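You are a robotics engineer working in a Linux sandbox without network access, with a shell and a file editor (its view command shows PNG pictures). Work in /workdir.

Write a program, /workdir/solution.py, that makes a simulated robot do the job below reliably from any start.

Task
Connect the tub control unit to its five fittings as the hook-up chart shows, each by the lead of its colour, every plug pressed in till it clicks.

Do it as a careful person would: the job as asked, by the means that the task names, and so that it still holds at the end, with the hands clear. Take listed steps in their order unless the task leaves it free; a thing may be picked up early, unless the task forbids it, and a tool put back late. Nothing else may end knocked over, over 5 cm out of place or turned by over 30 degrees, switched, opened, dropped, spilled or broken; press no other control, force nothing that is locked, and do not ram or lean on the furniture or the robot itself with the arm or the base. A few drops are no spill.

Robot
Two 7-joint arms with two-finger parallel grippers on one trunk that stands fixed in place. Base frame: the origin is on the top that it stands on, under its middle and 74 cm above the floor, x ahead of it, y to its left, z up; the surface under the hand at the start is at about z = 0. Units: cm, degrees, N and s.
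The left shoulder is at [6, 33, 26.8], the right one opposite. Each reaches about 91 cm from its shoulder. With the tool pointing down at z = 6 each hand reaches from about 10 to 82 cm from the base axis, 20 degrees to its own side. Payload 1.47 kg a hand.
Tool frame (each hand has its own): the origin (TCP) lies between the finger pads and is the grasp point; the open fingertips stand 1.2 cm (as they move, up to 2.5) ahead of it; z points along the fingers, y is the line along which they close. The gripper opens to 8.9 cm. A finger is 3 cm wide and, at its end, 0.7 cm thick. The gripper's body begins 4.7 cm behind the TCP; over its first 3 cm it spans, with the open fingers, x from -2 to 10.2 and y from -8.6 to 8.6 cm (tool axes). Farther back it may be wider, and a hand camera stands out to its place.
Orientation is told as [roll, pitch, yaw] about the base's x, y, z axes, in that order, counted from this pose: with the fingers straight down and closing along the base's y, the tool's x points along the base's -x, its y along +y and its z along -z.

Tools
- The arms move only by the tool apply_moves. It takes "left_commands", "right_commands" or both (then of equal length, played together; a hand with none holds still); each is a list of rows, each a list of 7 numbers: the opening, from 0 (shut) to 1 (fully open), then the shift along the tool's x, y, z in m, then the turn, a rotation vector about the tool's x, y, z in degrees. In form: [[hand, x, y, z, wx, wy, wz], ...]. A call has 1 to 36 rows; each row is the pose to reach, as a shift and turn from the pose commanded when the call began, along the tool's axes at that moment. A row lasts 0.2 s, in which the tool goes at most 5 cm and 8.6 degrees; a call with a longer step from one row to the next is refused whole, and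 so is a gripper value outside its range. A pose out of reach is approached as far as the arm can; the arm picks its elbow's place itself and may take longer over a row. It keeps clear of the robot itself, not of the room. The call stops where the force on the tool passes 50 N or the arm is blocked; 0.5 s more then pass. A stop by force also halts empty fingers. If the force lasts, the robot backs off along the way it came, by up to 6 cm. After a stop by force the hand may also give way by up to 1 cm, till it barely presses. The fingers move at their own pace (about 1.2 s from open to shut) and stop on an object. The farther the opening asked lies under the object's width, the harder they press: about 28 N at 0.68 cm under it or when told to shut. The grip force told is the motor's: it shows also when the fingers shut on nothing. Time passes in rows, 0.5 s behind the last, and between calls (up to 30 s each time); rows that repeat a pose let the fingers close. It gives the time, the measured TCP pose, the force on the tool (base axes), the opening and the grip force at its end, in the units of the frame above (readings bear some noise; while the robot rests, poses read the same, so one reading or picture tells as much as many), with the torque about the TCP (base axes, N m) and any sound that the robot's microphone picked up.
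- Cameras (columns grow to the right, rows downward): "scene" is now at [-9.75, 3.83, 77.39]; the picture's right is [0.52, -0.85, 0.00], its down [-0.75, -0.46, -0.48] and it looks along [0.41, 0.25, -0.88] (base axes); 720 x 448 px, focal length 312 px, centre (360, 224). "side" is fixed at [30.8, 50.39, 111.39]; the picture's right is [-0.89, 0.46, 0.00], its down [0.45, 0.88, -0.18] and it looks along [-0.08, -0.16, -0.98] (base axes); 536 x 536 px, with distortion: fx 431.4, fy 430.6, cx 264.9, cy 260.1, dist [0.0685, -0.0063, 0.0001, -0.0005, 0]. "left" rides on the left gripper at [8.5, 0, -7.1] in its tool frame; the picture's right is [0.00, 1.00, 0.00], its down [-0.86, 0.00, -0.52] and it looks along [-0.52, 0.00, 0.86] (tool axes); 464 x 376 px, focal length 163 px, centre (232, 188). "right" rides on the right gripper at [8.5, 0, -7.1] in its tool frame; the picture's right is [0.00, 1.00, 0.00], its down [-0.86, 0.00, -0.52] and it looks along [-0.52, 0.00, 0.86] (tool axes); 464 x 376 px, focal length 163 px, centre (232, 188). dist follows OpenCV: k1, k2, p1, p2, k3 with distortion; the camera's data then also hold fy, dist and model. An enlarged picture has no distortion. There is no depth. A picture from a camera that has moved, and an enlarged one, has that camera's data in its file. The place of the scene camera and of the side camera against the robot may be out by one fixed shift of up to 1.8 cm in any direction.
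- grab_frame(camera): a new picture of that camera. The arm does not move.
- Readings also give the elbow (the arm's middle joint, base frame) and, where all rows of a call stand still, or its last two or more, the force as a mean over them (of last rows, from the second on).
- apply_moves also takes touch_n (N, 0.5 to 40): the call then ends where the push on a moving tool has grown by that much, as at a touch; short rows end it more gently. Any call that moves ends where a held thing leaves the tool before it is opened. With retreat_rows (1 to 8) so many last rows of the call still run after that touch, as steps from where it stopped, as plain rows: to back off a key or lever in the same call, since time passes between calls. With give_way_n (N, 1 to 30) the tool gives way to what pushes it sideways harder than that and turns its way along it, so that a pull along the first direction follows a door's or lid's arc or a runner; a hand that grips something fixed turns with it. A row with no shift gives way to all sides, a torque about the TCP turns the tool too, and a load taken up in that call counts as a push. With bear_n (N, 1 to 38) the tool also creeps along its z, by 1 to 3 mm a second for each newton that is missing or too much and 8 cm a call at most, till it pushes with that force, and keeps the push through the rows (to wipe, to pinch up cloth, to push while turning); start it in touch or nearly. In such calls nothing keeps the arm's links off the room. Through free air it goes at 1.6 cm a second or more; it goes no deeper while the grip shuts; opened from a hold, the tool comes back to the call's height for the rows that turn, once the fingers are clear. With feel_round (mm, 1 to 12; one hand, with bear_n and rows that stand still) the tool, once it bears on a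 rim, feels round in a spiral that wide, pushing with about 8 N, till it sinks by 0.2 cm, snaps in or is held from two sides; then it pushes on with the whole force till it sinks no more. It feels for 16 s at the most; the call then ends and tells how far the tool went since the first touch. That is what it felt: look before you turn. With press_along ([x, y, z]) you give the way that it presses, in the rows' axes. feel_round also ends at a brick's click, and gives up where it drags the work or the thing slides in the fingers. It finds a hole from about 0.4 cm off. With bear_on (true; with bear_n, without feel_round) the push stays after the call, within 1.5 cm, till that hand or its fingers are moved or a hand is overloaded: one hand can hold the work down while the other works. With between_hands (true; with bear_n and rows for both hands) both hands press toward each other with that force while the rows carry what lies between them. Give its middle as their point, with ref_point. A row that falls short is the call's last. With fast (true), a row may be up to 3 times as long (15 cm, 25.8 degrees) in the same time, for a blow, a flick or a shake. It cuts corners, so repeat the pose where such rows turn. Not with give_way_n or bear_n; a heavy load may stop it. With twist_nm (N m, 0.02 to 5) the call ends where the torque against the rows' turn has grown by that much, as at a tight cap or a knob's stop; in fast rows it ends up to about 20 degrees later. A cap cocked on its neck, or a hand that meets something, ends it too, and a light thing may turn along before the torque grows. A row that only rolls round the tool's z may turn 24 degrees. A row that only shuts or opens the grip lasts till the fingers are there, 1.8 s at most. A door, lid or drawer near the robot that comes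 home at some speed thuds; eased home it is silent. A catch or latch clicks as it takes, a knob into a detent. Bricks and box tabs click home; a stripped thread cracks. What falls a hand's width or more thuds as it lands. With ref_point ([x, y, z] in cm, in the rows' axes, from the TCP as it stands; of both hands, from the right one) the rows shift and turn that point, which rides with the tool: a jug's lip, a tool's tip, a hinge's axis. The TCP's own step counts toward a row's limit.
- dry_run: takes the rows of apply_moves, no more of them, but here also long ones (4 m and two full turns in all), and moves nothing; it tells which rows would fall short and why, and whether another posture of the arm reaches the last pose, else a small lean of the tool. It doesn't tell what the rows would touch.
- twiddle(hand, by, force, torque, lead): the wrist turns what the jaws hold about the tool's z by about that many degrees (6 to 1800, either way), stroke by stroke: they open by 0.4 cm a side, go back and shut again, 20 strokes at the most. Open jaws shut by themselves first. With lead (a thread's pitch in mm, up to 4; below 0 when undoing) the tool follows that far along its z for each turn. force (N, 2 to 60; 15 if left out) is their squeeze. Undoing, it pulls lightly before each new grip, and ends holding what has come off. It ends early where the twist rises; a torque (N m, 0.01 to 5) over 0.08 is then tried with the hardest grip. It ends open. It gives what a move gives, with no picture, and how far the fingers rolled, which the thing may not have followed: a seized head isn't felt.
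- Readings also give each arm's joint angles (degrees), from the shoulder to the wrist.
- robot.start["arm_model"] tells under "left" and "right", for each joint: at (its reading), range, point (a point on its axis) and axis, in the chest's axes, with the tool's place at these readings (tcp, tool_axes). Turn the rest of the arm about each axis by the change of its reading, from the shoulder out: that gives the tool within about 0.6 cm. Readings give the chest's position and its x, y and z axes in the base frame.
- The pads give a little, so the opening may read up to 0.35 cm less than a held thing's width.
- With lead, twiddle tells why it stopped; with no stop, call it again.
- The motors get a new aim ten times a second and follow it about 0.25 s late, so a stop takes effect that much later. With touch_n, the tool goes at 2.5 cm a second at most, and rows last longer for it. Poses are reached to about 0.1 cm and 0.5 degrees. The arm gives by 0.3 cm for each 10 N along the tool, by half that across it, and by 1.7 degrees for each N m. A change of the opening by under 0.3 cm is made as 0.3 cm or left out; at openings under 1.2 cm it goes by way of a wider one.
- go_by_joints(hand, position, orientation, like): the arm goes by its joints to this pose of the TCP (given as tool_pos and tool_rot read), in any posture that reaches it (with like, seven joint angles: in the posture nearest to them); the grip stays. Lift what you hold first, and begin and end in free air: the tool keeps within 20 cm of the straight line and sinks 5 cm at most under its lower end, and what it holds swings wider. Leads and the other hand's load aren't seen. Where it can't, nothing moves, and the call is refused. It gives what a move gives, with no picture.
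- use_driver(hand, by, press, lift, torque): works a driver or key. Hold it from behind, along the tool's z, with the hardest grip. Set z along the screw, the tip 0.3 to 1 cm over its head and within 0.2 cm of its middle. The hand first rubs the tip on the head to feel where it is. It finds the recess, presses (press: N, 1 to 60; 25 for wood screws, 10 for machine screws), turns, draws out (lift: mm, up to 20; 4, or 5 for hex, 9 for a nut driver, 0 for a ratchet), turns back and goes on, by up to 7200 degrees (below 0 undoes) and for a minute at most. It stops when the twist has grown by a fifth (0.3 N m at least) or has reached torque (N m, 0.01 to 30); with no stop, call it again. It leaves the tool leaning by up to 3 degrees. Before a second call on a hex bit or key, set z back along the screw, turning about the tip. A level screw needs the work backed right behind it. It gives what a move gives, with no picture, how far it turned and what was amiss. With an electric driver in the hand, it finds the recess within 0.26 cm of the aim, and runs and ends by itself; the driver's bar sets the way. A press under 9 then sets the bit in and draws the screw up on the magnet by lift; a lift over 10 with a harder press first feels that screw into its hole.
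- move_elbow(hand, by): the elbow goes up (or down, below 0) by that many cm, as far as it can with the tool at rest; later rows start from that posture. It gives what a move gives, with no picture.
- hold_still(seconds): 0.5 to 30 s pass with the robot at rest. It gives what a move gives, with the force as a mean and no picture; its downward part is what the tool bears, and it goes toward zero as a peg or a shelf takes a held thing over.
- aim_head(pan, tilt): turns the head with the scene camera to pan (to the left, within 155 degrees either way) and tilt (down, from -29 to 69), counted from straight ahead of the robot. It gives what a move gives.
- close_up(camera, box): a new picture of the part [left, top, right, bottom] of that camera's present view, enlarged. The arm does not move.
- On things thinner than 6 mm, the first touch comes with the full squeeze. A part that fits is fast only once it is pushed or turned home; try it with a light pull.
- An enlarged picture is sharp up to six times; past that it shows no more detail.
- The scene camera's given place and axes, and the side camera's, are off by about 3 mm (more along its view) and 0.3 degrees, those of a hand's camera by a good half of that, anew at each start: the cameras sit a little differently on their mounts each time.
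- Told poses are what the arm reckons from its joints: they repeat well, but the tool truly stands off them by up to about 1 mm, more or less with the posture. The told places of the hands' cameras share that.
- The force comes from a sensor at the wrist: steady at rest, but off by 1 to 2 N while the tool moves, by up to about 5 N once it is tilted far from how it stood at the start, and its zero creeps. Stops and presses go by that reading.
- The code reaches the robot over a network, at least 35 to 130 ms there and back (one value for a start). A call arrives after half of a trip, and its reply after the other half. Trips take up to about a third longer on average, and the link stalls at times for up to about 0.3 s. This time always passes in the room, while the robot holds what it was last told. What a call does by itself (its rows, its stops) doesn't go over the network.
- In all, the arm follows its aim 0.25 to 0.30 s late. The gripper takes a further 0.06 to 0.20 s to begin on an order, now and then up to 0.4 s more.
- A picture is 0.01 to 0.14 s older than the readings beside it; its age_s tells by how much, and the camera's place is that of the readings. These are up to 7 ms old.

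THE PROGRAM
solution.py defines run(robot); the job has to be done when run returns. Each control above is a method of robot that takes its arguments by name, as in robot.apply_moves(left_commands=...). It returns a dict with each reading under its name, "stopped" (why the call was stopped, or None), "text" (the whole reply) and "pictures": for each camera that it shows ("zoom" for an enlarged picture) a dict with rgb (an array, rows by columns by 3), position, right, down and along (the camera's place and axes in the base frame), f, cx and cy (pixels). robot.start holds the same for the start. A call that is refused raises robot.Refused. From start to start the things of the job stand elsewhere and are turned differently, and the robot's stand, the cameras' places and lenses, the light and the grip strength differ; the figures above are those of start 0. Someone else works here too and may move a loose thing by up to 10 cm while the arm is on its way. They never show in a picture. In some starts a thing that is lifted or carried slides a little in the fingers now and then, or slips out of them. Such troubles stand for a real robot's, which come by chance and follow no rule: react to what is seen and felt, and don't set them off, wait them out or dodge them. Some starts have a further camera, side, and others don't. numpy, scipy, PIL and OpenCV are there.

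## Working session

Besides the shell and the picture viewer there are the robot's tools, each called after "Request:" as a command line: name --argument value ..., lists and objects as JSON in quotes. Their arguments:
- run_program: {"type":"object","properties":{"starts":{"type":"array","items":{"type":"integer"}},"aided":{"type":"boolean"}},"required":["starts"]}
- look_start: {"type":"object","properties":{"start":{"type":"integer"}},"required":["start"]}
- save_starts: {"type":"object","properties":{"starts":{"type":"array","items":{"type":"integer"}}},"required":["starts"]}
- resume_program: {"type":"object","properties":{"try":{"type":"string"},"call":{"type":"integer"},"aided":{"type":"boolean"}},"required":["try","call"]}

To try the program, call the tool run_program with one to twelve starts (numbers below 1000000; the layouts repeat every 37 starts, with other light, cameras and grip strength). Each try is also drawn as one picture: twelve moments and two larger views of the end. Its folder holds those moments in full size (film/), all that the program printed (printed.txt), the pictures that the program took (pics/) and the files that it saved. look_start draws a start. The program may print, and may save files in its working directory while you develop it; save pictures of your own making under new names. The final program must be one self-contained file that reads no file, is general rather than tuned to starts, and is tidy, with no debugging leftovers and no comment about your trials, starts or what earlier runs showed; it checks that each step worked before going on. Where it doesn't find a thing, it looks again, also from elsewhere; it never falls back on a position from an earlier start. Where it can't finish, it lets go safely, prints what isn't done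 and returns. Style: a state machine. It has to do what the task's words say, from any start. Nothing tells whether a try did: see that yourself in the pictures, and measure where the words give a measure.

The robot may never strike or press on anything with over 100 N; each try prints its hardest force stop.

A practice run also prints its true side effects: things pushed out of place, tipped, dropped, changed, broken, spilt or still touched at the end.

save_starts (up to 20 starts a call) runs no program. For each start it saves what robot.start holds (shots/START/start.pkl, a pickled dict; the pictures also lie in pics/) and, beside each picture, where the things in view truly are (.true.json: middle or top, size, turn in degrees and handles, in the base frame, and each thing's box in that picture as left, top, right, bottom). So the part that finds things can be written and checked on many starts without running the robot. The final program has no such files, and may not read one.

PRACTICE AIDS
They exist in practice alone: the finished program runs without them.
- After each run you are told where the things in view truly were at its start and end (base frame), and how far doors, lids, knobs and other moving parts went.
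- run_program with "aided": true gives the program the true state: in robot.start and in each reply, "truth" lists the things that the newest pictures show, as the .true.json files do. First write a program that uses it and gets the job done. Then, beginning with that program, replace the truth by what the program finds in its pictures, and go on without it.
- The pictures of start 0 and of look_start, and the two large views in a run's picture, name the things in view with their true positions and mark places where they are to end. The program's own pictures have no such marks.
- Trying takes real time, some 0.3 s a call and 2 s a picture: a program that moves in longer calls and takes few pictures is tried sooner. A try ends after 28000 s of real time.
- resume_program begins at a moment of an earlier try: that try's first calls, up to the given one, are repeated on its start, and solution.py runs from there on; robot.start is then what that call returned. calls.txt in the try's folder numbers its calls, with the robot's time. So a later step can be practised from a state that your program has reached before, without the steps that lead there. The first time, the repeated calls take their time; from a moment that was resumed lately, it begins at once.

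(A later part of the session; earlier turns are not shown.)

View /workdir/runs/043_start356955/film.png

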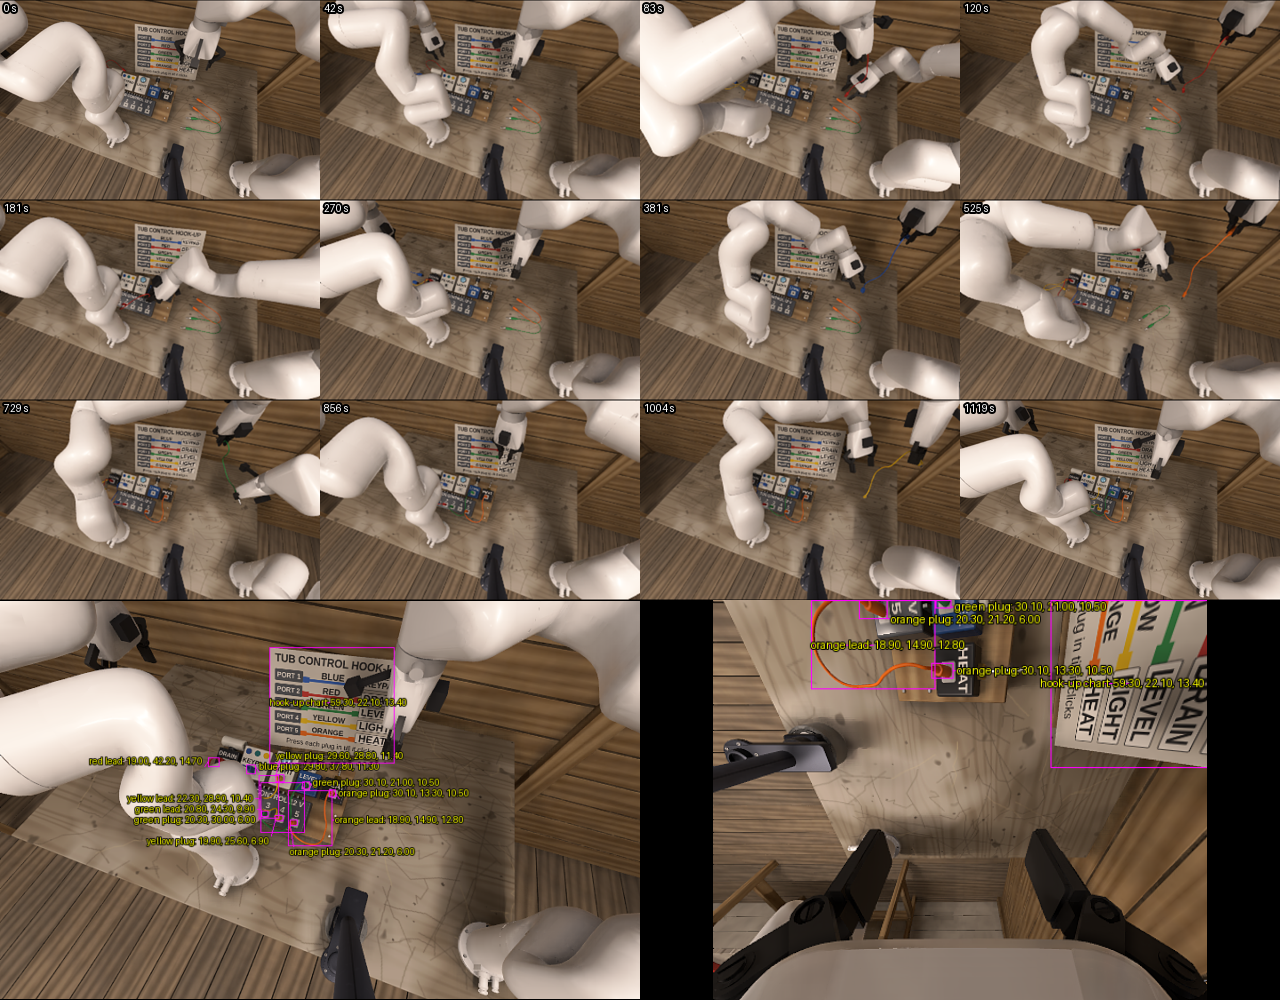

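View /workdir/runs/043_start77678/film.png

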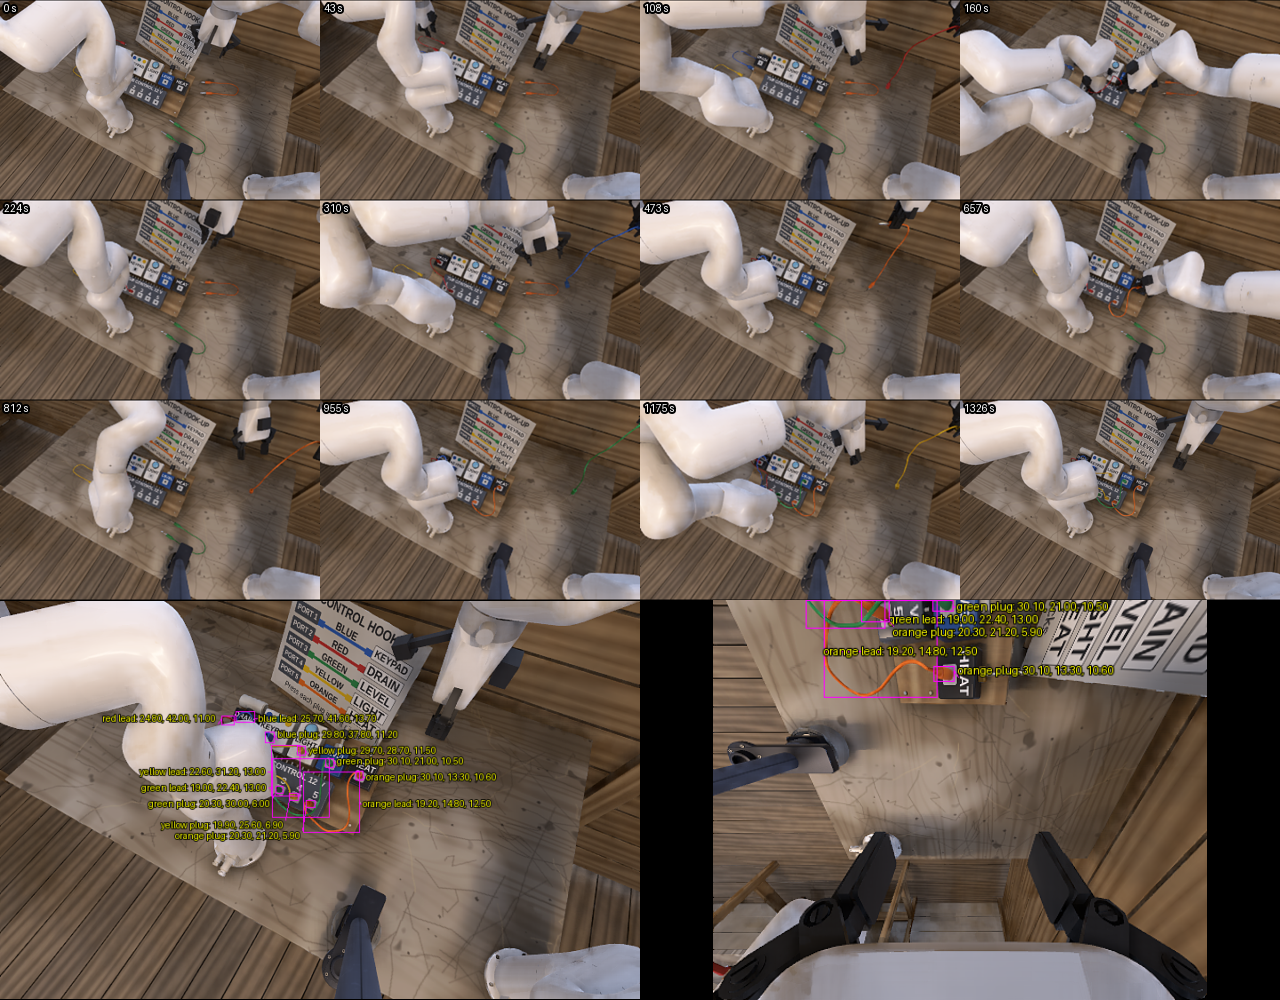

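```bash
cd /workdir && ls runs/043_start356955 && grep -n -i "left the tool\|thud" runs/043_start*/calls.txt runs/042_start*/calls.txt | cut -c1-300; head -5 runs/043_start356955/calls.txt | cut -c1-250; for d in runs/042_start* runs/043_start*; do echo $d $(grep -c -i click $d/calls.txt) $(grep -c Setback $d/printed.txt); done; cat runs/042_start*/printed.txt runs/043_start*/printed.txt | sort | uniq -c; grep -l awkward runs/04[23]_start*/printed.txt | wc -l
```

```text
calls.txt
film
film.png
pics
printed.txt
solution.py
1 3.5 s apply_moves
2 3.5 s grab_frame
3 4.2 s close_up
4 4.3 s close_up
5 8.7 s apply_moves
runs/042_start192618 0 0
runs/042_start272471 0 0
runs/042_start365061 0 0
runs/042_start519658 0 2
runs/042_start578650 0 0
runs/042_start607727 0 0
runs/042_start706586 0 2
runs/042_start773527 0 0
runs/042_start821713 0 0
runs/042_start931691 0 0
runs/042_start935312 0 0
runs/042_start944990 0 1
runs/043_start258002 0 2
runs/043_start273434 0 1
runs/043_start27541 0 3
runs/043_start356955 0 4
runs/043_start387026 0 0
runs/043_start482167 0 1
runs/043_start585401 0 1
runs/043_start615322 0 1
runs/043_start635429 0 0
runs/043_start717714 0 1
runs/043_start77678 0 2
runs/043_start981584 0 0
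     24 All five leads are plugged in.
      1 Setback in "pick": stopped in row 8 (left hand): the held thing left the tool; the commanded pose is now the measured one
      1 Setback in "pick": the plug is not where it was
      1 Setback in "plug_fitting": a pose was out of reach
      3 Setback in "plug_fitting": the plug did not click
     15 Setback in "take": the plug hangs awkwardly
10
```

```bash
cd /workdir && grep -n -i "click" solution.py; sed -n 800,905p solution.py; grep -n -i -E "start [0-9]|trial|earlier run|debug|TODO|practice" solution.py; ls runs/043_start356955/film runs/043_start356955/pics | head -60
```

```text
5:in. The left hand presses its plug into the port, the right hand its plug into the fitting, each till it clicks.
783:    clicked = property(lambda self: bool(self.body.sounds))
786:    entered = property(lambda self: self.clicked or self.place[2] <= self.mouth and np.hypot(*self.place[:2]) < 1.3)
803:        """Creeps on, giving way sideways, till the plug clicks or is that low or takes that many newtons."""
805:            if self.clicked or self.place[2] <= height or self.push[2] > most or self.body.state['stopped']:
829:        self.seated = {}                    # socket: the tool pose and the hold with which its plug clicked in
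1039:        """Looks whether all plugs that have clicked still stand in their sockets. One that doesn't is to be done anew."""
1380:        """Finds the hole, presses the plug in till it clicks, and lets go."""
1401:        if not press.clicked:
1407:            raise Setback('the plug did not click')
        return self.entered

    def sink(self, height, most):
        """Creeps on, giving way sideways, till the plug clicks or is that low or takes that many newtons."""
        for _ in range(40):
            if self.clicked or self.place[2] <= height or self.push[2] > most or self.body.state['stopped']:
                return
            stride = 0.35 if 1.0 < self.place[2] < self.pin - 0.35 else 0.2
            self.body.nudge(self.hand, self.socket.R @ [*np.clip(0.022 * self.push[:2], -0.15, 0.15), -stride])

    def ease(self):
        for _ in range(4):
            if self.push[2] > 5:
                self.body.nudge(self.hand, self.socket.R @ (self.push * [0.015, 0.015, 0.025]))

    def leave(self):
        self.ease()
        self.body.attempt(self.hand, self.body.pose(self.hand).shifted((self.pin + 1.2 - self.place[2]) * self.socket.z),
                          step=0.5)


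class Job:
    """A state machine: each state is a method that does one step and names the next state."""

    def __init__(self, robot):
        self.body = Body(robot)
        self.board = self.chart = None
        self.rows, self.todo = [], []       # the chart's rows (colour, port, fitting): all, and those still to do
        self.held = {}                      # hand: its hold on a plug of the present lead
        self.seated = {}                    # socket: the tool pose and the hold with which its plug clicked in
        self.tried_grips, self.misses = [], Counter()
        self.setbacks = self.in_a_row = self.twist = 0

    def run(self, state='survey'):
        for _ in range(MOST_STEPS):
            try:
                following = getattr(self, state)()
                if state not in ('choose', 'recover'):
                    self.in_a_row = 0
                state = following
            except (Setback, self.body.robot.Refused) as trouble:
                print(f'Setback in "{state}": {trouble}')
                self.setbacks += 1
                self.in_a_row += 1
                if state == 'take':
                    self.twist = wrap(self.twist + getattr(trouble, 'twist', 25), 210)
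                state = 'give_up' if state == 'recover' and self.setbacks > SETBACKS_A_LEAD else 'recover'
            if state == 'done':
                break
        self.report()

    def report(self):
        undone = [row for row in self.rows if not {*row[1:]} <= {*self.seated}]
        for colour, port, fitting in undone:
            print(f'Not done: the {colour} lead from port {port} to {fitting}.')
        if not undone:
            print('All five leads are plugged in.' if self.rows else 'Not done: the board or the chart was not made out.')

    colour = property(lambda self: self.todo[0][0])
    port = property(lambda self: self.todo[0][1])
    fitting = property(lambda self: self.todo[0][2])
    plugged = property(lambda self: [name for name in self.todo[0][1:] if name in self.seated])

    # ------------------------------------------------------------ states

    def survey(self):
        """Finds the board, and with its sockets the mounting errors of both hand cameras."""
        body, sightings = self.body, []
        body.move_both({'left': [POST['left']], 'right': [BOARD_LOOKOUTS[self.setbacks % 3]]})
        guess = search_board(body.look('right'))
        if guess is None:
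            raise Setback('the board was not found')
        middle = board_pose(*guess).at([0, 5.4, 0])
        views = {'right': (([0, 0, 0], None), ([2, -19, 32], [0, 1, 0]), ([0, -29, 20], [0, 1, 1])),
                 'left': (([4, 18, 32], [0, 1, 0]), ([12, 8, 30], [1, 0, 0]), ([8, -12, 30], [1, -1, 0]))}
        for hand in ('right', 'left'):
            for offset, side in views[hand]:
                if side:
                    body.move(hand, viewpoint(middle + offset, middle, side), settle=3)
                board = board_pose(*guess)
                points = socket_points(board)
                for group in ([0, 1, 2, 5, 6], [3, 4, 7, 8, 9]):
                    picture = body.look_at(hand, points[group], 12)
                    pixels = [(index, hole_pixel(picture, Pose(points[index], board.R))) for index in group]
                    sightings += [(hand, picture, index, pixel) for index, pixel in pixels if pixel is not None]
                if len(sightings) >= 4:
                    guess, mounts, misses = fit_board(guess, sightings)
            if hand == 'right':
                body.move(hand, upright([32, -20, 36], 90))
        if len(sightings) < 24 or np.median(misses) > 0.06:
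            raise Setback('the sockets were not seen well enough')
        self.board, body.mount, self.setbacks = board_pose(*guess), mounts, 0
        return 'read_chart'

    def read_chart(self):
        """Finds the chart, and reads which lead goes from which port to which fitting."""
        self.body.move('left', CHART_LOOKOUTS[self.setbacks % 3], settle=3)
        chart = locate_chart(self.body.look('left'))
        if chart is None:
            raise Setback('the chart was not found')
        rows = read_rows(self.body.look_at('left', grid(chart, 20, 10, 10), 2), chart)
        if rows is None:
            raise Setback('the chart could not be read')
        self.chart, self.rows, self.setbacks = chart, rows, 0
        self.todo = sorted(rows, key=lambda row: ORDER.index(row[2]))
        return 'choose'
827:        self.rows, self.todo = [], []       # the chart's rows (colour, port, fitting): all, and those still to do
858:    colour = property(lambda self: self.todo[0][0])
859:    port = property(lambda self: self.todo[0][1])
860:    fitting = property(lambda self: self.todo[0][2])
861:    plugged = property(lambda self: [name for name in self.todo[0][1:] if name in self.seated])
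904:        self.todo = sorted(rows, key=lambda row: ORDER.index(row[2]))
910:        if not self.todo:
921:        self.todo.pop(0)
1050:                    self.todo += [row] * (row not in self.todo)
1097:        return 'next_lead' if self.todo else 'done'
runs/043_start356955/film:
00_0s.png
01_42s.png
02_83s.png
03_120s.png
04_181s.png
05_270s.png
06_381s.png
07_525s.png
08_729s.png
09_856s.png
10_1004s.png
11_1119s.png

runs/043_start356955/pics:
000_left.json
000_left.png
000_right.json
000_right.png
000_scene.json
000_scene.png
000_side.json
000_side.png
002_right.json
002_right.png
003_zoom.json
003_zoom.png
004_zoom.json
004_zoom.png
007_zoom.json
007_zoom.png
008_zoom.json
008_zoom.png
010_zoom.json
010_zoom.png
011_zoom.json
011_zoom.png
015_zoom.json
015_zoom.png
016_zoom.json
016_zoom.png
019_zoom.json
019_zoom.png
020_zoom.json
020_zoom.png
022_zoom.json
022_zoom.png
023_zoom.json
023_zoom.png
026_left.json
026_left.png
027_zoom.json
027_zoom.png
031_left.json
031_left.png
034_zoom.json
034_zoom.png
037_zoom.json
037_zoom.png
050_right.json
```

```bash
cd /workdir && sed -n 1215,1430p solution.py
```

```text
    def room_beside_chart(self, tools, opening):
        points = gripper_points(opening)
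        return min(distance_to([chart_solid(self.chart)], tool.at(points)).min() for tool in tools)

    def arm_is_free(self, taker, tool):
        """Whether at that pose the forearm passes the other hand, and the wrist is bent: a straight one may flip over."""
        forearm = np.linspace(tool.at(WRIST), SHOULDER[taker], 40)
        other = self.body.pose(OTHER[taker]).at(gripper_points(2 * RADIUS))
        room = np.linalg.norm((other[:, None] - forearm)[..., :2], axis=-1).min()
        return room > 5 and angle(forearm[0] - forearm[-1], tool.z) > 78

    def station(self, taker):
        """The first of a hand's stations round which it has room beside the chart."""
        for station in STATIONS[taker]:
            tools = [level_tool(station + [2, 2, -4], side) for side in VIEWS_FROM[taker]]
            tools = [tool.shifted(-back * tool.z) for tool in tools for back in (0, 7, 14)]
            if self.room_beside_chart(tools, FULL_OPENING) > 2:
                break
        return station

    def hanger(self, hand):
        """The pose from which a hand's lead hangs with its free plug at the station, turned well for the other hand."""
        hold = self.held[hand]
        if hand == 'right':
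            side = -35
        elif self.colour == FLAT:
            side = 45 if hold.narrow else -50
        else:
            side = 25 if hold.pose.z[0] > 0 else -50
        tool = upright([0, 0, 0], side + self.twist, 18)
        cord = -tool.R @ hold.pose.z
        return tool.shifted(self.station(OTHER[hand]) - 6.8 * unit(cord * [1, 1, 0]) + (31.5 - 4 * cord[2]) * UP)

    def hang(self, holder):
        """Brings the lead to the station, high over the board, while the other hand keeps away."""
        body, goal = self.body, self.hanger(holder)
        taker, start = OTHER[holder], body.pose(holder)
        if apart(start, goal) < 2:
            return
        self.go_to(taker, WAITS[taker] if taker == 'right' or body.pose(taker).p[1] < 8 else POST[taker])
        way = [Pose([33, start.p[1], 48], start.R)] * int(start.p[2] < 35 and start.p[1] > 0)
        way += [upright([34, 55, 54], 30, 15)] * int(start.p[1] > 45)
        way += [upright([35, 8, 54], -30, 15)] * int(start.p[1] > 15)
        body.move(holder, *way, goal, step=3.0, swing=6.0, smooth=True)
        self.go_to(taker, WAITS[taker])

    def spot_hanging(self, taker, middle):
        """Where a hand's camera shows the hanging plug, about as far away as the place given: its middle and axis."""
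        picture = self.body.look(taker)
        out = unit((picture.pose.p - middle) * [1, 1, 0])
        masks = colour_masks(picture, self.colour)
        planes = [Pose(middle + near * out, frame(out, np.cross(UP, out))) for near in (-4, 0, 4)]
        spots = [spot for plane in planes for mask in masks
                 for spot in spot_plugs(picture, mask, plane, 11, 10, np.arange(-130, -49, 10))]
        if not spots:
            raise Setback('the hanging plug was not seen')
        return max(spots, key=lambda spot: spot[0])[1:]

    def still_view(self, taker, middle):
        """An enlarged picture of the hanging plug once it has stopped swinging, with its middle and axis."""
        for wait in range(7):
            if wait:
                self.body.rest(5)
            seen, axis = self.spot_hanging(taker, middle)
            places = []
            for _ in range(3):
                picture = self.body.look_at(taker, [seen + 4 * UP, seen - 4 * UP])
                points = grid(Pose(seen, picture.pose.R), 2.2, 2.6, 0.03)
                weights = picture.sample(sum(colour_masks(picture, self.colour)).astype(np.float32), points)
                places.append(np.tensordot(weights, points - seen, 2) / (weights.sum() + 1))
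                time.sleep(0.15)
            if np.linalg.norm(np.ptp(places, axis=0)) < 0.08:
                break
        return picture, seen, axis

    def see_hanging(self, taker):
        """The pose of the hanging plug, from two sides."""
        body, holder = self.body, OTHER[taker]
        middle, pictures, rays = self.station(taker), [], []
        body.grip[taker] = 1.0
        for side, back in zip(VIEWS_FROM[taker], (16, 13)):
            tool = level_tool(middle - UP * BODY / 2, side)
            body.move(taker, tool.shifted(-back * tool.z), settle=4)
            picture, middle, axis = self.still_view(taker, middle)
            rays.append((picture.pose.p, unit(middle - picture.pose.p)))
            pictures.append(picture)
        middle = crossing(*rays)
        wide = bearing(body.pose(holder).y) + 90 * self.held[holder].narrow
        for guess in (axis, *(0.8 * heading(way) - UP for way in range(0, 360, 90))):
            fits = [fit_plug(self.colour, pictures, plug_pose(middle, guess, heading(wide + roll)), [1, 1, 1, 25, 25, 20])
                    for roll in ((0, -30, 30) if self.colour == FLAT else (0,))]
            plug, quality = max(fits, key=lambda fit: fit[1] - abs(wrap(bearing(fit[0].y) - wide, 180)) / 1500)
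            if quality >= 0.8:
                return plug
        raise Setback('the hanging plug was not seen well enough')

    def way_to_take(self, taker, plug, wanted):
        """The poses by which a hand comes to the hanging plug.

        It avoids the side to which the tip points: the cord bends back over that side, and the gripper would push it.
        """
        usual = TAKES_FROM[taker]
        sides = [plug.x, -plug.x, plug.y, -plug.y] if self.colour == FLAT else [
            across(heading(usual + off), plug.z) for off in range(-45, 46, 15)]
        sides = [side for side in sides if abs(wrap(bearing(side) - usual)) < 58]
        sides.sort(key=lambda side: (wrap(bearing(side) - usual) / 45) ** 2 + max(14 * side[2] - 1, 0) ** 2)
        for side in sides:
            if side[2] > 0.2 + 0.1 * self.in_a_row and (self.colour != FLAT or taker == 'left'):
                break
            grip = tool_for(plug.p, plug.z, side, wanted)
            way = [grip.shifted(4 * side - 6 * grip.z), grip.shifted(4 * side), grip]
            if self.room_beside_chart(way, 5) > 1 and self.arm_is_free(taker, grip) and self.body.can_reach(taker, *way):
                return way
        raise Setback('the plug hangs awkwardly', twist=-np.sign(usual) * (45 if self.colour == FLAT else 85))

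    def check_hold(self, hand, hold, doubtful=False):
        """Corrects a hold by what the hand's camera shows, and tells whether it will do for plugging in.

        One view tells well how far the plug has slid along itself, but its depth and its lean only roughly.
        """
        tool = self.body.pose(hand)
        expected = hold.plug(tool)
        picture = self.body.look_at(hand, expected.at([[0, 0, 2.5], [0, 0, -5.5]]), 10)
        leeway = np.array([0.01, 0.8, 0.8, 8, 0.1, 0.1] if hold.narrow else [0.8, 0.01, 0.8, 0.1, 8, 0.1])
        fits = [fit_plug(self.colour, [picture], expected.shifted(ahead * expected.z), share * leeway)
                for ahead, share in ((0, 0.1), (0, 1), (-1, 1), (1, 1))]
        plug, quality = max(fits, key=lambda fit: fit[1] - apart(fit[0], expected) / 60)
        seen = in_fingers(tool, plug)
        aside, _, ahead = hold.pose.local(middle_of(seen)) + UP * BODY / 2
        if quality < 0.6 or not self.body.holds_plug(hand):
            hold.tries_left = 0
        elif doubtful or abs(aside) > 0.85 or angle(seen.z, hold.pose.z) > 14:
            hold.pose = seen.shifted(-np.clip(aside, -0.3, 0.3) * hold.pose.x)
        elif abs(ahead) > 0.25:
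            hold.pose = hold.pose.shifted(ahead * hold.pose.z)
        return hold.working

    # ------------------------------------------------------------ plugging in

    def socket(self, name):
        return Pose(self.board.at([*SOCKETS[name], 0]), self.board.R)

    def over(self, hand, name, height):
        """The tool pose that holds a hand's plug with its front face that high over a socket."""
        socket, lean = self.socket(name), LEANS_TO[name]
        if self.colour == FLAT and self.held[hand].narrow != (lean == 90):
            lean += 90
        return tool_for(socket.at([0, 0, height]), -socket.z, socket.R @ heading(lean), self.held[hand].pose)

    def above(self, hand, name):
        """The tool pose from which a plug comes down to a socket; half upright, it keeps the wrist off the shoulder."""
        hold, socket = self.held[hand].pose, self.socket(name)
        side, up = (self.over(hand, name, 0) * hold).x, unit(socket.z + UP)
        return tool_for(socket.p + (PIN[self.colour] + 6) * up, -up, side, hold)

    def beside(self, port):
        """Where the right hand waits with its end of the lead while the left one is at a port."""
        x, y, _ = self.socket(port).p
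        return level_tool([x, y - 16, 19], -60)

    def line_up(self, y):
        """Ways to where both hands hold the lead between them, high enough to pass over the board."""
        return {'left': [level_tool([34, y - 2, 26], 15)], 'right': [level_tool([36, y - 21, 26], -55)]}

    def plug_in(self, hand, name):
        """Finds the hole, presses the plug in till it clicks, and lets go."""
        body, socket, hold, pin = self.body, self.socket(name), self.held[hand], PIN[self.colour]
        # Another lead's cord across the plug can make a good hold look bad, so every second try goes by feel alone.
        if self.misses[name] % 2 == 0 and not self.check_hold(hand, hold):
            self.misses[name] += 1
            raise Setback('the plug has slid in the fingers')
        hover, high = self.over(hand, name, pin + 0.9), self.above(hand, name)
        side = across(-hover.z, socket.z)
        # A sweep to and fro just over the socket sheds any cord that has got under the plug. A long pin only pushes
        # such a cord to one side, so after each miss it comes in from another.
        way_in = turn(socket.z, -110 * self.misses[name] * (pin > LONG)) @ side
        body.attempt(hand, hover.shifted(2.2 * way_in), hover.shifted(-1.0 * way_in), step=1.5)
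        # A hold is known least well along the camera's view, so the search for the hole goes that way.
        for aside in (0, 0.6, -0.6):
            body.move(hand, hover.shifted(aside * side), settle=3)
            body.move(hand, hover.shifted(aside * side - 0.3 * socket.z), settle=4)
            press = Press(body, hand, hold, socket, pin)
            if press.find_hole():
                press.sink(-0.45, 40)
                break
            press.leave()
        if not press.clicked:
            press.leave()
            body.move(hand, high, step=2.0)
            self.misses[name] += 1
            hold.tries_left -= 1
            self.check_hold(hand, hold, doubtful=True)
            raise Setback('the plug did not click')
        press.ease()
        self.seated[name] = (body.pose(hand), self.held.pop(hand))
        body.set_opening(hand, 2.8)
        near, clear = way_out(body.pose(hand), socket)
        self.draw_back(hand, near, clear, Pose([*clear.p[:2], 30], high.R))

    def draw_back(self, hand, *way):
        """Draws a hand back gently from among the cords. If one catches on it, the hand slips out of the loop."""
        body = self.body
        for _ in range(5):
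            body.attempt(hand, *way, step=1.5, touch_n=6)
            if not body.state['stopped']:
                return
            tool, pull = body.pose(hand), body.force(hand)
            slack = tool.shifted(2 * unit(pull * [1, 1, 0]))
            out = -tool.x if abs(pull @ tool.z) > abs(pull @ tool.x) else -tool.z
            body.attempt(hand, slack, slack.shifted(7 * out), step=1.5, touch_n=10)
            way = [Pose([*body.pose(hand).p[:2], way[-1].p[2]], way[-1].R)]
        raise Setback('a cord has caught on the hand')


def run(robot):
    Job(robot).run()
```

```bash
cd /workdir && grep -n "sounds" solution.py; sed -n 906,975p solution.py; awk '$2>=225 && $2<=330' runs/043_start356955/calls.txt | tr '\n' ';'; ls runs/043_start356955/pics | grep png | awk -F_ '$1>=115 && $1<=190' | tr '\n' ' '; cmp solution.py runs/043_start356955/solution.py && echo unchanged
```

```text
574:        self.robot, self.state, self.sounds = robot, robot.start, []
582:        self.sounds += [line for line in self.state['text'].splitlines() if line.startswith('heard')]
781:        self.at_rest, body.sounds = body.force(hand), []
783:    clicked = property(lambda self: bool(self.body.sounds))

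    def choose(self):
        """Names the next step from what the hands hold and what is plugged in."""
        self.held = {hand: hold for hand, hold in self.held.items() if self.body.holds_plug(hand)}
        if not self.todo:
            return 'finish'
        if len(self.plugged) == 2:
            return 'inspect'
        if self.plugged:
            return 'plug_fitting' if 'right' in self.held and self.held['right'].working else 'unplug'
        if len(self.held) < 2:
            return 'take' if self.held else 'pick'
        return 'plug_port' if all(hold.working for hold in self.held.values()) else 'let_hang'

    def next_lead(self):
        self.todo.pop(0)
        self.tried_grips, self.setbacks, self.twist = [], 0, 0
        return 'choose'

    def pick(self):
        """Lifts the lead by one of its plugs, gripped from above."""
        body = self.body
        for hand in HANDS:
            self.go_to(hand, POST[hand])
        hand, plug, grip = self.find_grip()
        # From the second try on the fingers hug the plug, to get down between it and whatever lies beside it.
        body.grip[hand] = (3.5 if not self.tried_grips else 2.2 if self.colour == FLAT else 2.0) / FULL_OPENING
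        self.tried_grips.append(grip)
        pictures = []
        aside = min((grip.y, -grip.y), key=lambda way: abs(grip.p[0] + 8 * way[0] - 30))
        for place in ([*(grip.p + 8 * aside)[:2], 25], [*grip.p[:2], max(grip.p[2] + 10, 15)]):
            body.move(hand, *([] if pictures else [Pose([*place[:2], 34], grip.R)]), Pose(place, grip.R), settle=3)
            pictures.append(body.look_at(hand, around(middle_of(plug), 3.0), 0))
        fits = [fit_plug(self.colour, pictures, plug_pose(middle_of(plug), axis, plug.y), [0.6, 0.6, 0.6, 12, 12, 8])
                for axis in (plug.z, -plug.z)]
        plug, quality = max(fits, key=lambda fit: fit[1])
        if quality < 0.7:
            raise Setback('the plug is not where it was')
        if middle_of(plug)[2] < RADIUS + 0.7:
            plug = plug_pose(middle_of(plug) * [1, 1, 0] + RADIUS * UP, plug.z * [1, 1, 0], np.cross(UP, plug.z))
        grip = min((option for _, option in self.grips(hand, plug)), key=lambda option: apart(option, grip), default=None)
        if grip is None:
            raise Setback('there is no room round the plug')
        body.move(hand, grip.shifted(3 * UP), step=3.0)
        if not body.attempt(hand, grip, step=1.0, touch_n=6) and apart(body.pose(hand), grip) > 0.7:
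            raise Setback('the fingers met something on the way down')
        body.set_opening(hand, 0)
        if not body.holds_plug(hand):
            raise Setback('the fingers did not close on the plug')
        self.held[hand] = Hold(in_fingers(body.pose(hand), plug), self.is_narrow(hand))
        out = (grip.p - SHOULDER[hand]) * [1, 1, 0]
        top = SHOULDER[hand] * [1, 1, 0] + unit(out) * np.clip(np.linalg.norm(out), 28, 46) + 45 * UP
        body.move(hand, Pose([*grip.p[:2], 28], grip.R), upright(top, figures_of(grip)[5]), step=2.5, smooth=True)
        return 'choose'

    def take(self):
        """Lets the free plug hang at the station and takes it with the other hand, ready for plugging in."""
        body, (holder,) = self.body, self.held
        taker = OTHER[holder]
        self.hang(holder)
        plug = self.see_hanging(taker)
        # A little more lean keeps the gripper off the bowed cord of a long plug, and lets the right arm reach the keypad.
        wanted = working_hold(44 if PIN[self.colour] > LONG or (taker, self.fitting) == ('right', 'KEYPAD') else 40)
        body.grip[taker] = 5 / FULL_OPENING
        *near, grip = self.way_to_take(taker, plug, wanted)
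        body.move(taker, *near)
        body.move(taker, grip, step=1.5, settle=3)
        body.set_opening(taker, 0)
        hold = Hold(wanted, self.is_narrow(taker), True)
        if not body.holds_plug(taker):
125 225.9 s apply_moves;126 234.3 s apply_moves;127 237.6 s apply_moves;128 240.1 s go_by_joints;129 242.0 s apply_moves;130 242.1 s close_up;131 244.7 s go_by_joints;132 245.9 s go_by_joints;133 245.9 s grab_frame;134 246.6 s dry_run;135 249.9 s apply_moves;136 249.9 s close_up;137 252.0 s apply_moves;138 252.1 s close_up;139 254.2 s apply_moves;140 256.4 s apply_moves;141 258.0 s apply_moves;142 260.2 s apply_moves;143 261.8 s apply_moves;144 270.3 s apply_moves;145 271.4 s go_by_joints;146 273.2 s apply_moves;147 273.3 s grab_frame;148 273.9 s dry_run;149 276.0 s apply_moves;150 276.1 s close_up;151 278.1 s apply_moves;152 278.2 s close_up;153 280.3 s apply_moves;154 282.5 s apply_moves;155 284.0 s apply_moves;156 290.2 s apply_moves;157 292.4 s go_by_joints;158 298.0 s apply_moves;159 304.1 s apply_moves;160 306.9 s apply_moves;161 307.0 s grab_frame;162 307.2 s close_up;163 307.4 s close_up;164 307.6 s close_up;165 313.4 s hold_still;166 313.4 s grab_frame;167 313.6 s close_up;168 313.9 s close_up;169 314.1 s close_up;170 319.9 s hold_still;171 319.9 s grab_frame;172 320.1 s close_up;173 320.3 s close_up;174 320.6 s close_up;175 324.6 s apply_moves;176 324.6 s grab_frame;177 324.8 s close_up;178 325.0 s close_up;179 325.5 s close_up;180 326.1 s dry_run;181 329.4 s apply_moves;124_zoom.png 156_zoom.png 159_left.png 163_zoom.png 165_zoom.png 175_left.png 178_zoom.png 180_zoom.png unchanged
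```

```bash
cd /workdir && sed -n 570,600p solution.py; sed -n 772,802p solution.py; grep -rhoi "heard[^]']*" runs/*/printed.txt runs/*/log.txt 2>/dev/null | sed -E 's/[0-9.]+/N/g' | cut -c1-120 | sort | uniq -c | sort -rn | head -20
```

```text
class Body:
    """The robot's controls in terms of poses in the base frame."""

    def __init__(self, robot):
        self.robot, self.state, self.sounds = robot, robot.start, []
        self.grip = {hand: 1.0 for hand in HANDS}
        self.mount = {hand: np.zeros(6) for hand in HANDS}
        self.lens = {hand: robot.start['pictures'][hand] for hand in HANDS}
        self.camera = {hand: self.pose(hand).inverse() * Picture(self.lens[hand]).told for hand in HANDS}

    def do(self, control, **arguments):
        self.state = getattr(self.robot, control)(**arguments)
        self.sounds += [line for line in self.state['text'].splitlines() if line.startswith('heard')]

    def pose(self, hand):
        turned = Rotation.from_euler('xyz', self.state[hand + '_tool_rot'], degrees=True)
        return Pose(self.state[hand + '_tool_pos'], turned.as_matrix() @ TOOL_DOWN)

    def joints(self, hand):
        return np.array(self.state[hand + '_joint angles'])

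    def force(self, hand):
        return np.array(self.state.get(hand + '_mean force', self.state[hand + '_wrist_force']))

    def opening(self, hand):
        return self.state[hand + '_gripper_width']

    def holds_plug(self, hand):
        return self.grip[hand] == 0 and 1.25 < self.opening(hand) < 1.9

    def rest(self, seconds):
    return Pose(inside.p * [1, 0, 1], frame(inside.z * [1, 0, 1], np.cross([0, 1, 0], inside.z)))


class Press:
    """A hand's push of a plug into a socket, by feel. It begins at rest, just over the socket."""

    def __init__(self, body, hand, hold, socket, pin):
        self.body, self.hand, self.hold, self.socket, self.pin = body, hand, hold, socket, pin
        self.mouth = 0.8 * pin - 0.15       # a plug that is lower than this has its pin in the hole
        self.at_rest, body.sounds = body.force(hand), []

    clicked = property(lambda self: bool(self.body.sounds))
    place = property(lambda self: self.socket.local(self.hold.plug(self.body.pose(self.hand)).p))
    push = property(lambda self: (self.body.force(self.hand) - self.at_rest) @ self.socket.R)
    entered = property(lambda self: self.clicked or self.place[2] <= self.mouth and np.hypot(*self.place[:2]) < 1.3)

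    def find_hole(self):
        """Sets the pin down, and feels round if it meets the rim. Tells whether it is in."""
        body, hand = self.body, self.hand
        body.attempt(hand, body.pose(hand).shifted((0.4 - self.place[2]) * self.socket.z), step=0.25, touch_n=4)
        body.rest(0.5)
        if self.place[2] < self.pin - 0.2:
            self.sink(self.mouth, 12)
        if not self.entered:
            body.nudge(hand, np.zeros(3), 10, bear_n=8, feel_round=6, press_along=self.hold.pose.z.tolist())
            body.rest(0.5)
            if self.pin < LONG:     # a long pin that is pressed on the rim turns the plug in the fingers
                self.sink(self.mouth, 22)
        return self.entered

    def sink(self, height, most):
    519 heard: snap
     15 heard: snap stops so far: N
     15 heard: pop
      8 heard: thud
      8 heard: snap stopped in row N (right hand): it sank and bears again, or is held from two sides; the commanded pose is now
      7 heard: snap stops so far: N, the hardest at N N
      5 heard: thud, thud
      2 heard: thud, thud, thud
      1 heard: thud, thud stopped in row N (right hand): the held thing left the tool; the commanded pose is now the measured on
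      1 heard: thud stops so far: N, the hardest at N N
      1 heard: snap stopped in row N (left hand): it sank and bears again, or is held from two sides; the commanded pose is now 
```

```bash
cd /workdir && grep -rn -B3 "heard: pop" runs/*/log.txt runs/*/printed.txt 2>/dev/null | cut -c1-210 | head -50; echo; for f in runs/039_start*/log.txt; do echo $f snap=$(grep -c "heard: snap" $f) pop=$(grep -c "heard: pop" $f) thud=$(grep -c "heard: thud" $f); done; grep -n "clicked = property" dev/*.py; sed -n 1000,1098p solution.py
```

```text
runs/030_start11/log.txt-614-481 apply_moves t855.3 | l n9 p[19.66, 29.9, 8.96] F[1.1, 0.6, 1.8] w2.84 q[-4, -50, 25, 176, 17, 69, -6] 
runs/030_start11/log.txt-615-482 apply_moves t857.0 | l n2 p[19.55, 29.86, 8.9] F[0.0, -0.4, 1.7] w1.51 q[-4, -50, 25, 176, 17, 69, -6] 
runs/030_start11/log.txt-616-483 apply_moves t858.7 | l n20 p[19.15, 29.84, 9.65] F[0.3, -0.9, 0.5] w1.51 q[-3, -54, 24, 176, 17, 72, -7] stopped in row 5 (left hand): the held thing left the tool; the commande
runs/030_start11/log.txt:617:484 apply_moves t860.7 | l n7 p[18.49, 29.92, 17.58] F[-0.2, 0.5, -0.2] w1.48 q[-8, -46, 20, 160, 9, 92, -8] heard: pop
--
runs/030_start18/log.txt-616-504 apply_moves t945.9 | l n16 p[21.62, 18.75, 13.53] F[-0.4, 0.4, -0.0] w2.77 q[3, -37, 44, 156, 17, 73, 3] 
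runs/030_start18/log.txt-617-505 apply_moves t949.1 | l n9 p[19.61, 20.9, 8.81] F[-0.6, 0.0, 2.1] w2.77 q[6, -36, 46, 165, 20, 65, 3] 
runs/030_start18/log.txt-618-506 apply_moves t954.9 | l n2 p[19.62, 20.86, 8.85] F[-1.0, -1.0, 1.5] w1.52 q[6, -36, 46, 165, 20, 65, 3] 
runs/030_start18/log.txt:619:507 apply_moves t959.5 | l n20 p[17.31, 20.95, 13.5] F[-0.7, 0.5, -0.3] w1.48 q[11, -48, 41, 163, 20, 80, 2] heard: pop
--
runs/030_start18/log.txt-748-610 apply_moves t1164.8 | l n16 p[21.35, 18.76, 13.75] F[-0.3, 0.5, -0.2] w2.77 q[4, -38, 44, 156, 16, 74, 5] 
runs/030_start18/log.txt-749-611 apply_moves t1168.0 | l n9 p[19.31, 20.97, 9.08] F[-0.3, 0.4, 0.3] w2.77 q[6, -38, 46, 165, 21, 66, 4] 
runs/030_start18/log.txt-750-612 apply_moves t1169.4 | l n2 p[19.31, 20.96, 9.09] F[-0.2, 0.7, 0.5] w1.48 q[6, -38, 46, 165, 20, 66, 4] 
runs/030_start18/log.txt:751:613 apply_moves t1174.2 | l n20 p[17.01, 20.91, 13.92] F[-0.5, 0.6, -0.4] w1.48 q[12, -50, 40, 163, 20, 81, 4] heard: pop
--
runs/030_start3/log.txt-135-110 apply_moves t198.5 | l n15 p[21.82, 32.31, 13.57] F[-0.0, 0.4, -0.2] w2.79 q[-4, -53, 24, 170, 5, 74, -15] 
runs/030_start3/log.txt-136-111 apply_moves t201.8 | l n9 p[19.62, 34.19, 8.8] F[-0.3, 0.6, 0.1] w2.79 q[-2, -55, 24, 180, 6, 67, -15] 
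runs/030_start3/log.txt-137-112 apply_moves t203.3 | l n2 p[19.62, 34.18, 8.81] F[-0.7, 0.3, 0.1] w1.49 q[-2, -55, 23, 180, 6, 67, -15] 
runs/030_start3/log.txt:138:113 apply_moves t206.8 | l n14 p[18.21, 34.12, 11.91] F[-0.3, 0.6, -0.2] w1.49 q[0, -66, 21, 178, 5, 80, -16] heard: pop
--
runs/030_start3/log.txt-615-491 apply_moves t897.3 | l n12 p[22.24, 29.06, 13.81] F[0.1, 0.4, -0.7] w2.79 q[-7, -47, 24, 166, 13, 76, -6] 
runs/030_start3/log.txt-616-492 apply_moves t900.6 | l n9 p[19.79, 29.89, 8.84] F[-0.2, 0.4, -0.3] w2.79 q[-4, -49, 26, 176, 17, 68, -7] 
runs/030_start3/log.txt-617-493 apply_moves t902.2 | l n2 p[19.79, 29.89, 8.83] F[-0.1, 0.4, -0.4] w1.49 q[-4, -49, 26, 176, 17, 68, -7] 
runs/030_start3/log.txt:618:494 apply_moves t907.0 | l n21 p[17.41, 29.86, 13.72] F[-0.3, 0.4, -0.7] w1.49 q[-2, -64, 21, 173, 14, 86, -6] heard: pop
--
runs/030_start35/log.txt-277-221 apply_moves t415.0 | l n12 p[22.18, 38.81, 13.82] F[-1.0, -0.3, -0.2] w2.76 q[-21, -46, 6, 168, 0, 72, -18] 
runs/030_start35/log.txt-278-222 apply_moves t418.3 | l n9 p[19.71, 38.76, 8.87] F[-0.7, -0.7, 1.4] w2.76 q[-21, -48, 6, 177, 0, 64, -18] 
runs/030_start35/log.txt-279-223 apply_moves t419.7 | l n2 p[19.69, 38.78, 8.89] F[-1.7, 0.1, 1.4] w1.50 q[-21, -48, 6, 177, 0, 64, -18] 
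runs/030_start35/log.txt:280:224 apply_moves t423.3 | l n15 p[18.06, 38.81, 12.07] F[-1.3, -0.3, -0.3] w1.50 q[-22, -59, 4, 176, -1, 76, -20] heard: pop
--
runs/030_start35/log.txt-829-644 apply_moves t1188.3 | l n12 p[22.39, 25.81, 13.8] F[-1.5, -1.5, -0.4] w2.83 q[-8, -48, 24, 166, 22, 76, 1] 
runs/030_start35/log.txt-830-645 apply_moves t1191.6 | l n9 p[19.73, 25.67, 8.87] F[-1.4, -1.4, -0.5] w2.83 q[-4, -49, 28, 175, 29, 69, 1] 
runs/030_start35/log.txt-831-646 apply_moves t1193.0 | l n2 p[19.73, 25.66, 8.87] F[-1.5, -1.4, -0.3] w1.47 q[-4, -49, 28, 175, 29, 69, 1] 
runs/030_start35/log.txt:832:647 apply_moves t1196.4 | l n14 p[18.2, 25.53, 11.87] F[-1.4, -1.3, -1.1] w1.47 q[-2, -60, 25, 174, 26, 80, 3] heard: pop
--
runs/039_start12/log.txt-478-385 apply_moves t676.4 | l n15 p[21.72, 18.63, 13.46] F[0.2, -1.0, -0.2] w2.80 q[2, -30, 44, 153, 14, 75, 6] 
runs/039_start12/log.txt-479-386 apply_moves t679.7 | l n9 p[19.65, 20.95, 8.75] F[0.1, -0.9, 0.3] w2.80 q[3, -31, 46, 162, 17, 66, 5] 
runs/039_start12/log.txt-480-387 apply_moves t681.1 | l n2 p[19.64, 20.93, 8.75] F[-0.3, -1.4, 0.3] w1.48 q[3, -30, 46, 162, 17, 66, 5] 
runs/039_start12/log.txt:481:388 apply_moves t685.9 | l n21 p[17.31, 20.91, 13.74] F[0.0, -1.1, -0.2] w1.48 q[10, -43, 40, 160, 18, 81, 4] heard: pop
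--
runs/039_start22/log.txt-479-386 apply_moves t708.9 | l n15 p[21.64, 18.67, 13.58] F[0.1, -0.7, -0.4] w2.79 q[2, -31, 44, 153, 14, 75, 5] 
runs/039_start22/log.txt-480-387 apply_moves t712.2 | l n9 p[19.63, 20.87, 8.76] F[-0.1, -0.5, 0.2] w2.79 q[3, -31, 47, 162, 17, 66, 5] 
runs/039_start22/log.txt-481-388 apply_moves t713.8 | l n2 p[19.63, 20.87, 8.76] F[-0.2, -0.5, 0.2] w1.47 q[3, -31, 47, 162, 17, 66, 5] 
runs/039_start22/log.txt:482:389 apply_moves t718.6 | l n21 p[17.36, 20.87, 13.8] F[-0.0, -0.5, -0.2] w1.47 q[9, -43, 40, 160, 18, 81, 3] heard: pop
--
runs/039_start30/log.txt-603-478 apply_moves t865.4 | l n12 p[22.2, 29.13, 13.73] F[1.3, -0.8, 0.3] w2.75 q[-8, -43, 24, 164, 12, 76, -6] 
runs/039_start30/log.txt-604-479 apply_moves t868.8 | l n9 p[19.57, 29.93, 8.8] F[0.9, -0.7, 0.5] w2.75 q[-6, -44, 26, 174, 15, 68, -6] 
runs/039_start30/log.txt-605-480 apply_moves t870.2 | l n2 p[19.57, 29.93, 8.8] F[1.0, -0.8, 0.5] w1.48 q[-6, -44, 26, 174, 15, 68, -6] 
runs/039_start30/log.txt:606:481 apply_moves t875.1 | l n21 p[17.25, 29.91, 13.82] F[0.7, -0.5, -0.0] w1.48 q[-3, -59, 22, 171, 13, 86, -6] heard: pop
--

runs/039_start1/log.txt snap=10 pop=0 thud=0
runs/039_start12/log.txt snap=11 pop=1 thud=2
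runs/039_start18/log.txt snap=10 pop=0 thud=0
runs/039_start22/log.txt snap=11 pop=1 thud=0
runs/039_start24/log.txt snap=10 pop=0 thud=0
runs/039_start28/log.txt snap=10 pop=0 thud=0
runs/039_start30/log.txt snap=15 pop=6 thud=0
runs/039_start31/log.txt snap=10 pop=0 thud=0
runs/039_start32/log.txt snap=10 pop=0 thud=0
runs/039_start33/log.txt snap=10 pop=0 thud=0
runs/039_start34/log.txt snap=10 pop=0 thud=0
runs/039_start36/log.txt snap=10 pop=0 thud=0
dev/job.py:97:    clicked = property(lambda self: bool(self.body.sounds))
                       step=2.5, swing=6.0)
        body.set_opening(giver, 5)
        del self.held[giver]
        body.move(giver, lowered.shifted(8 * aside + 5 * UP))
        body.raise_elbow(giver)
        body.rest(10)
        return 'choose'

    def plug_port(self):
        """Both hands carry the lead to the board, and the left one plugs it into its port."""
        body = self.body
        if body.pose('left').p[1] < 15:
            for y in (7, self.socket(self.port).p[1]):
                body.move_both(self.line_up(y), step=3.0)
                for hand in HANDS:
                    body.raise_elbow(hand)
        body.move_both({'left': [self.above('left', self.port)], 'right': [self.beside(self.port)]}, step=3.0)
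        if not self.check_hold('right', self.held['right']):
            raise Setback('the plug has slid in the right hand')
        self.plug_in('left', self.port)
        body.move('left', upright([30, 58, 38], 60))
        self.go_to('left', PARK['left'])
        return 'choose'

    def plug_fitting(self):
        """The right hand plugs its end in, coming over the top of the other cords."""
        body, above = self.body, self.above('right', self.fitting)
        start = body.pose('right')
        if apart(start, above) > 10:
            body.move('right', *(Pose([*(start.p + share * (above.p - start.p))[:2], 23.5], pose.R)
                                 for share, pose in ((0.3, start), (0.8, above))), step=3.0)
            if self.fitting == 'KEYPAD':    # its slack cord is lifted aside, or it may stay draped round the next ports
                body.attempt('right', above.shifted([-1, 6, 6]), step=3.0)
        body.move('right', above, step=3.0)
        self.plug_in('right', self.fitting)
        body.move('right', upright([36, 8, 37], -10))
        return 'choose'

    def inspect(self):
        """Looks whether all plugs that have clicked still stand in their sockets. One that doesn't is to be done anew."""
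        body = self.body
        self.go_to('right', OVERVIEW)
        picture = body.look_at('right', socket_points(self.board), 20)
        for row in self.rows:
            for name in [name for name in row[1:] if name in self.seated]:
                socket = self.socket(name)
                if colour_share(picture, row[0], socket.at([[[0, 0, z] for z in np.arange(0.5, 4, 0.2)]])) > 0.25:
                    continue
                if hole_pixel(body.look_at('right', around(socket.p, 2.5)), socket) is not None:
                    del self.seated[name]
                    self.todo += [row] * (row not in self.todo)
        return 'next_lead' if len(self.plugged) == 2 else 'choose'

    def unplug(self):
        """Takes the lead's one seated plug out again, as its other end can only be taken well when it hangs."""
        body, (name,) = self.body, self.plugged
        socket, (grip, hold) = self.socket(name), self.seated[name]
        if 'right' in self.held:
            tool, beside = body.pose('right'), self.beside(self.port)
            body.move('right', *(Pose([*pose.p[:2], 24], pose.R) for pose in (tool, beside)), beside, step=3.0)
        else:
            self.go_to('right', PARK['right'])
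        self.go_to('left', POST['left'])
        near, clear = way_out(grip, socket)
        body.grip['left'] = 2.8 / FULL_OPENING
        body.move('left', upright([32, 50, 40], 30), *self.line_up(socket.p[1])['left'])
        body.raise_elbow('left')
        body.move('left', clear.shifted(6 * UP), clear, step=2.5)
        body.attempt('left', near, grip.shifted(0.1 * socket.z), step=1.0, touch_n=10)
        body.set_opening('left', 0)
        tool = body.pose('left')
        if body.opening('left') < 1.0 and apart(tool, grip) < 1.0:
            del self.seated[name]
        if not body.holds_plug('left'):
            raise Setback('the fingers did not close on the plug')
        body.attempt('left', tool.shifted((PIN[self.colour] + 2.5) * socket.z), step=0.3)
        if not body.holds_plug('left'):
            raise Setback('the plug stayed in its socket')
        del self.seated[name]
        self.held['left'] = Hold(in_fingers(tool, grip * hold.pose), hold.narrow)
        body.move('left', self.above('left', name), step=2.0)
        return 'choose'

    def recover(self):
        """Brings the empty hands into free air. A lead that goes wrong time and again is laid down and begun anew."""
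        self.held = {hand: hold for hand, hold in self.held.items() if self.body.holds_plug(hand)}
        for hand in HANDS:
            if hand not in self.held:
                self.withdraw(hand)
        if self.setbacks >= SETBACKS_A_LEAD:
            return 'give_up'
        if self.in_a_row % SETBACKS_IN_A_ROW == 0:
            self.lay_down()
        return 'choose' if self.chart else 'read_chart' if self.board else 'survey'

    def give_up(self):
        self.lay_down()
        return 'next_lead' if self.todo else 'done'
```

```bash
cd /workdir && sed -i "s/    clicked = property(lambda self: bool(self.body.sounds))/    clicked = property(lambda self: any('snap' in sound or 'click' in sound for sound in self.body.sounds))/" dev/job.py && python3 dev/build.py; diff solution.py old/final_a.py; python3 -c "import solution" && cp solution.py old/final_b.py; rm -rf __pycache__
```

```text
1430 lines; longest 122
783c783
<     clicked = property(lambda self: any('snap' in sound or 'click' in sound for sound in self.body.sounds))
---
>     clicked = property(lambda self: bool(self.body.sounds))
```

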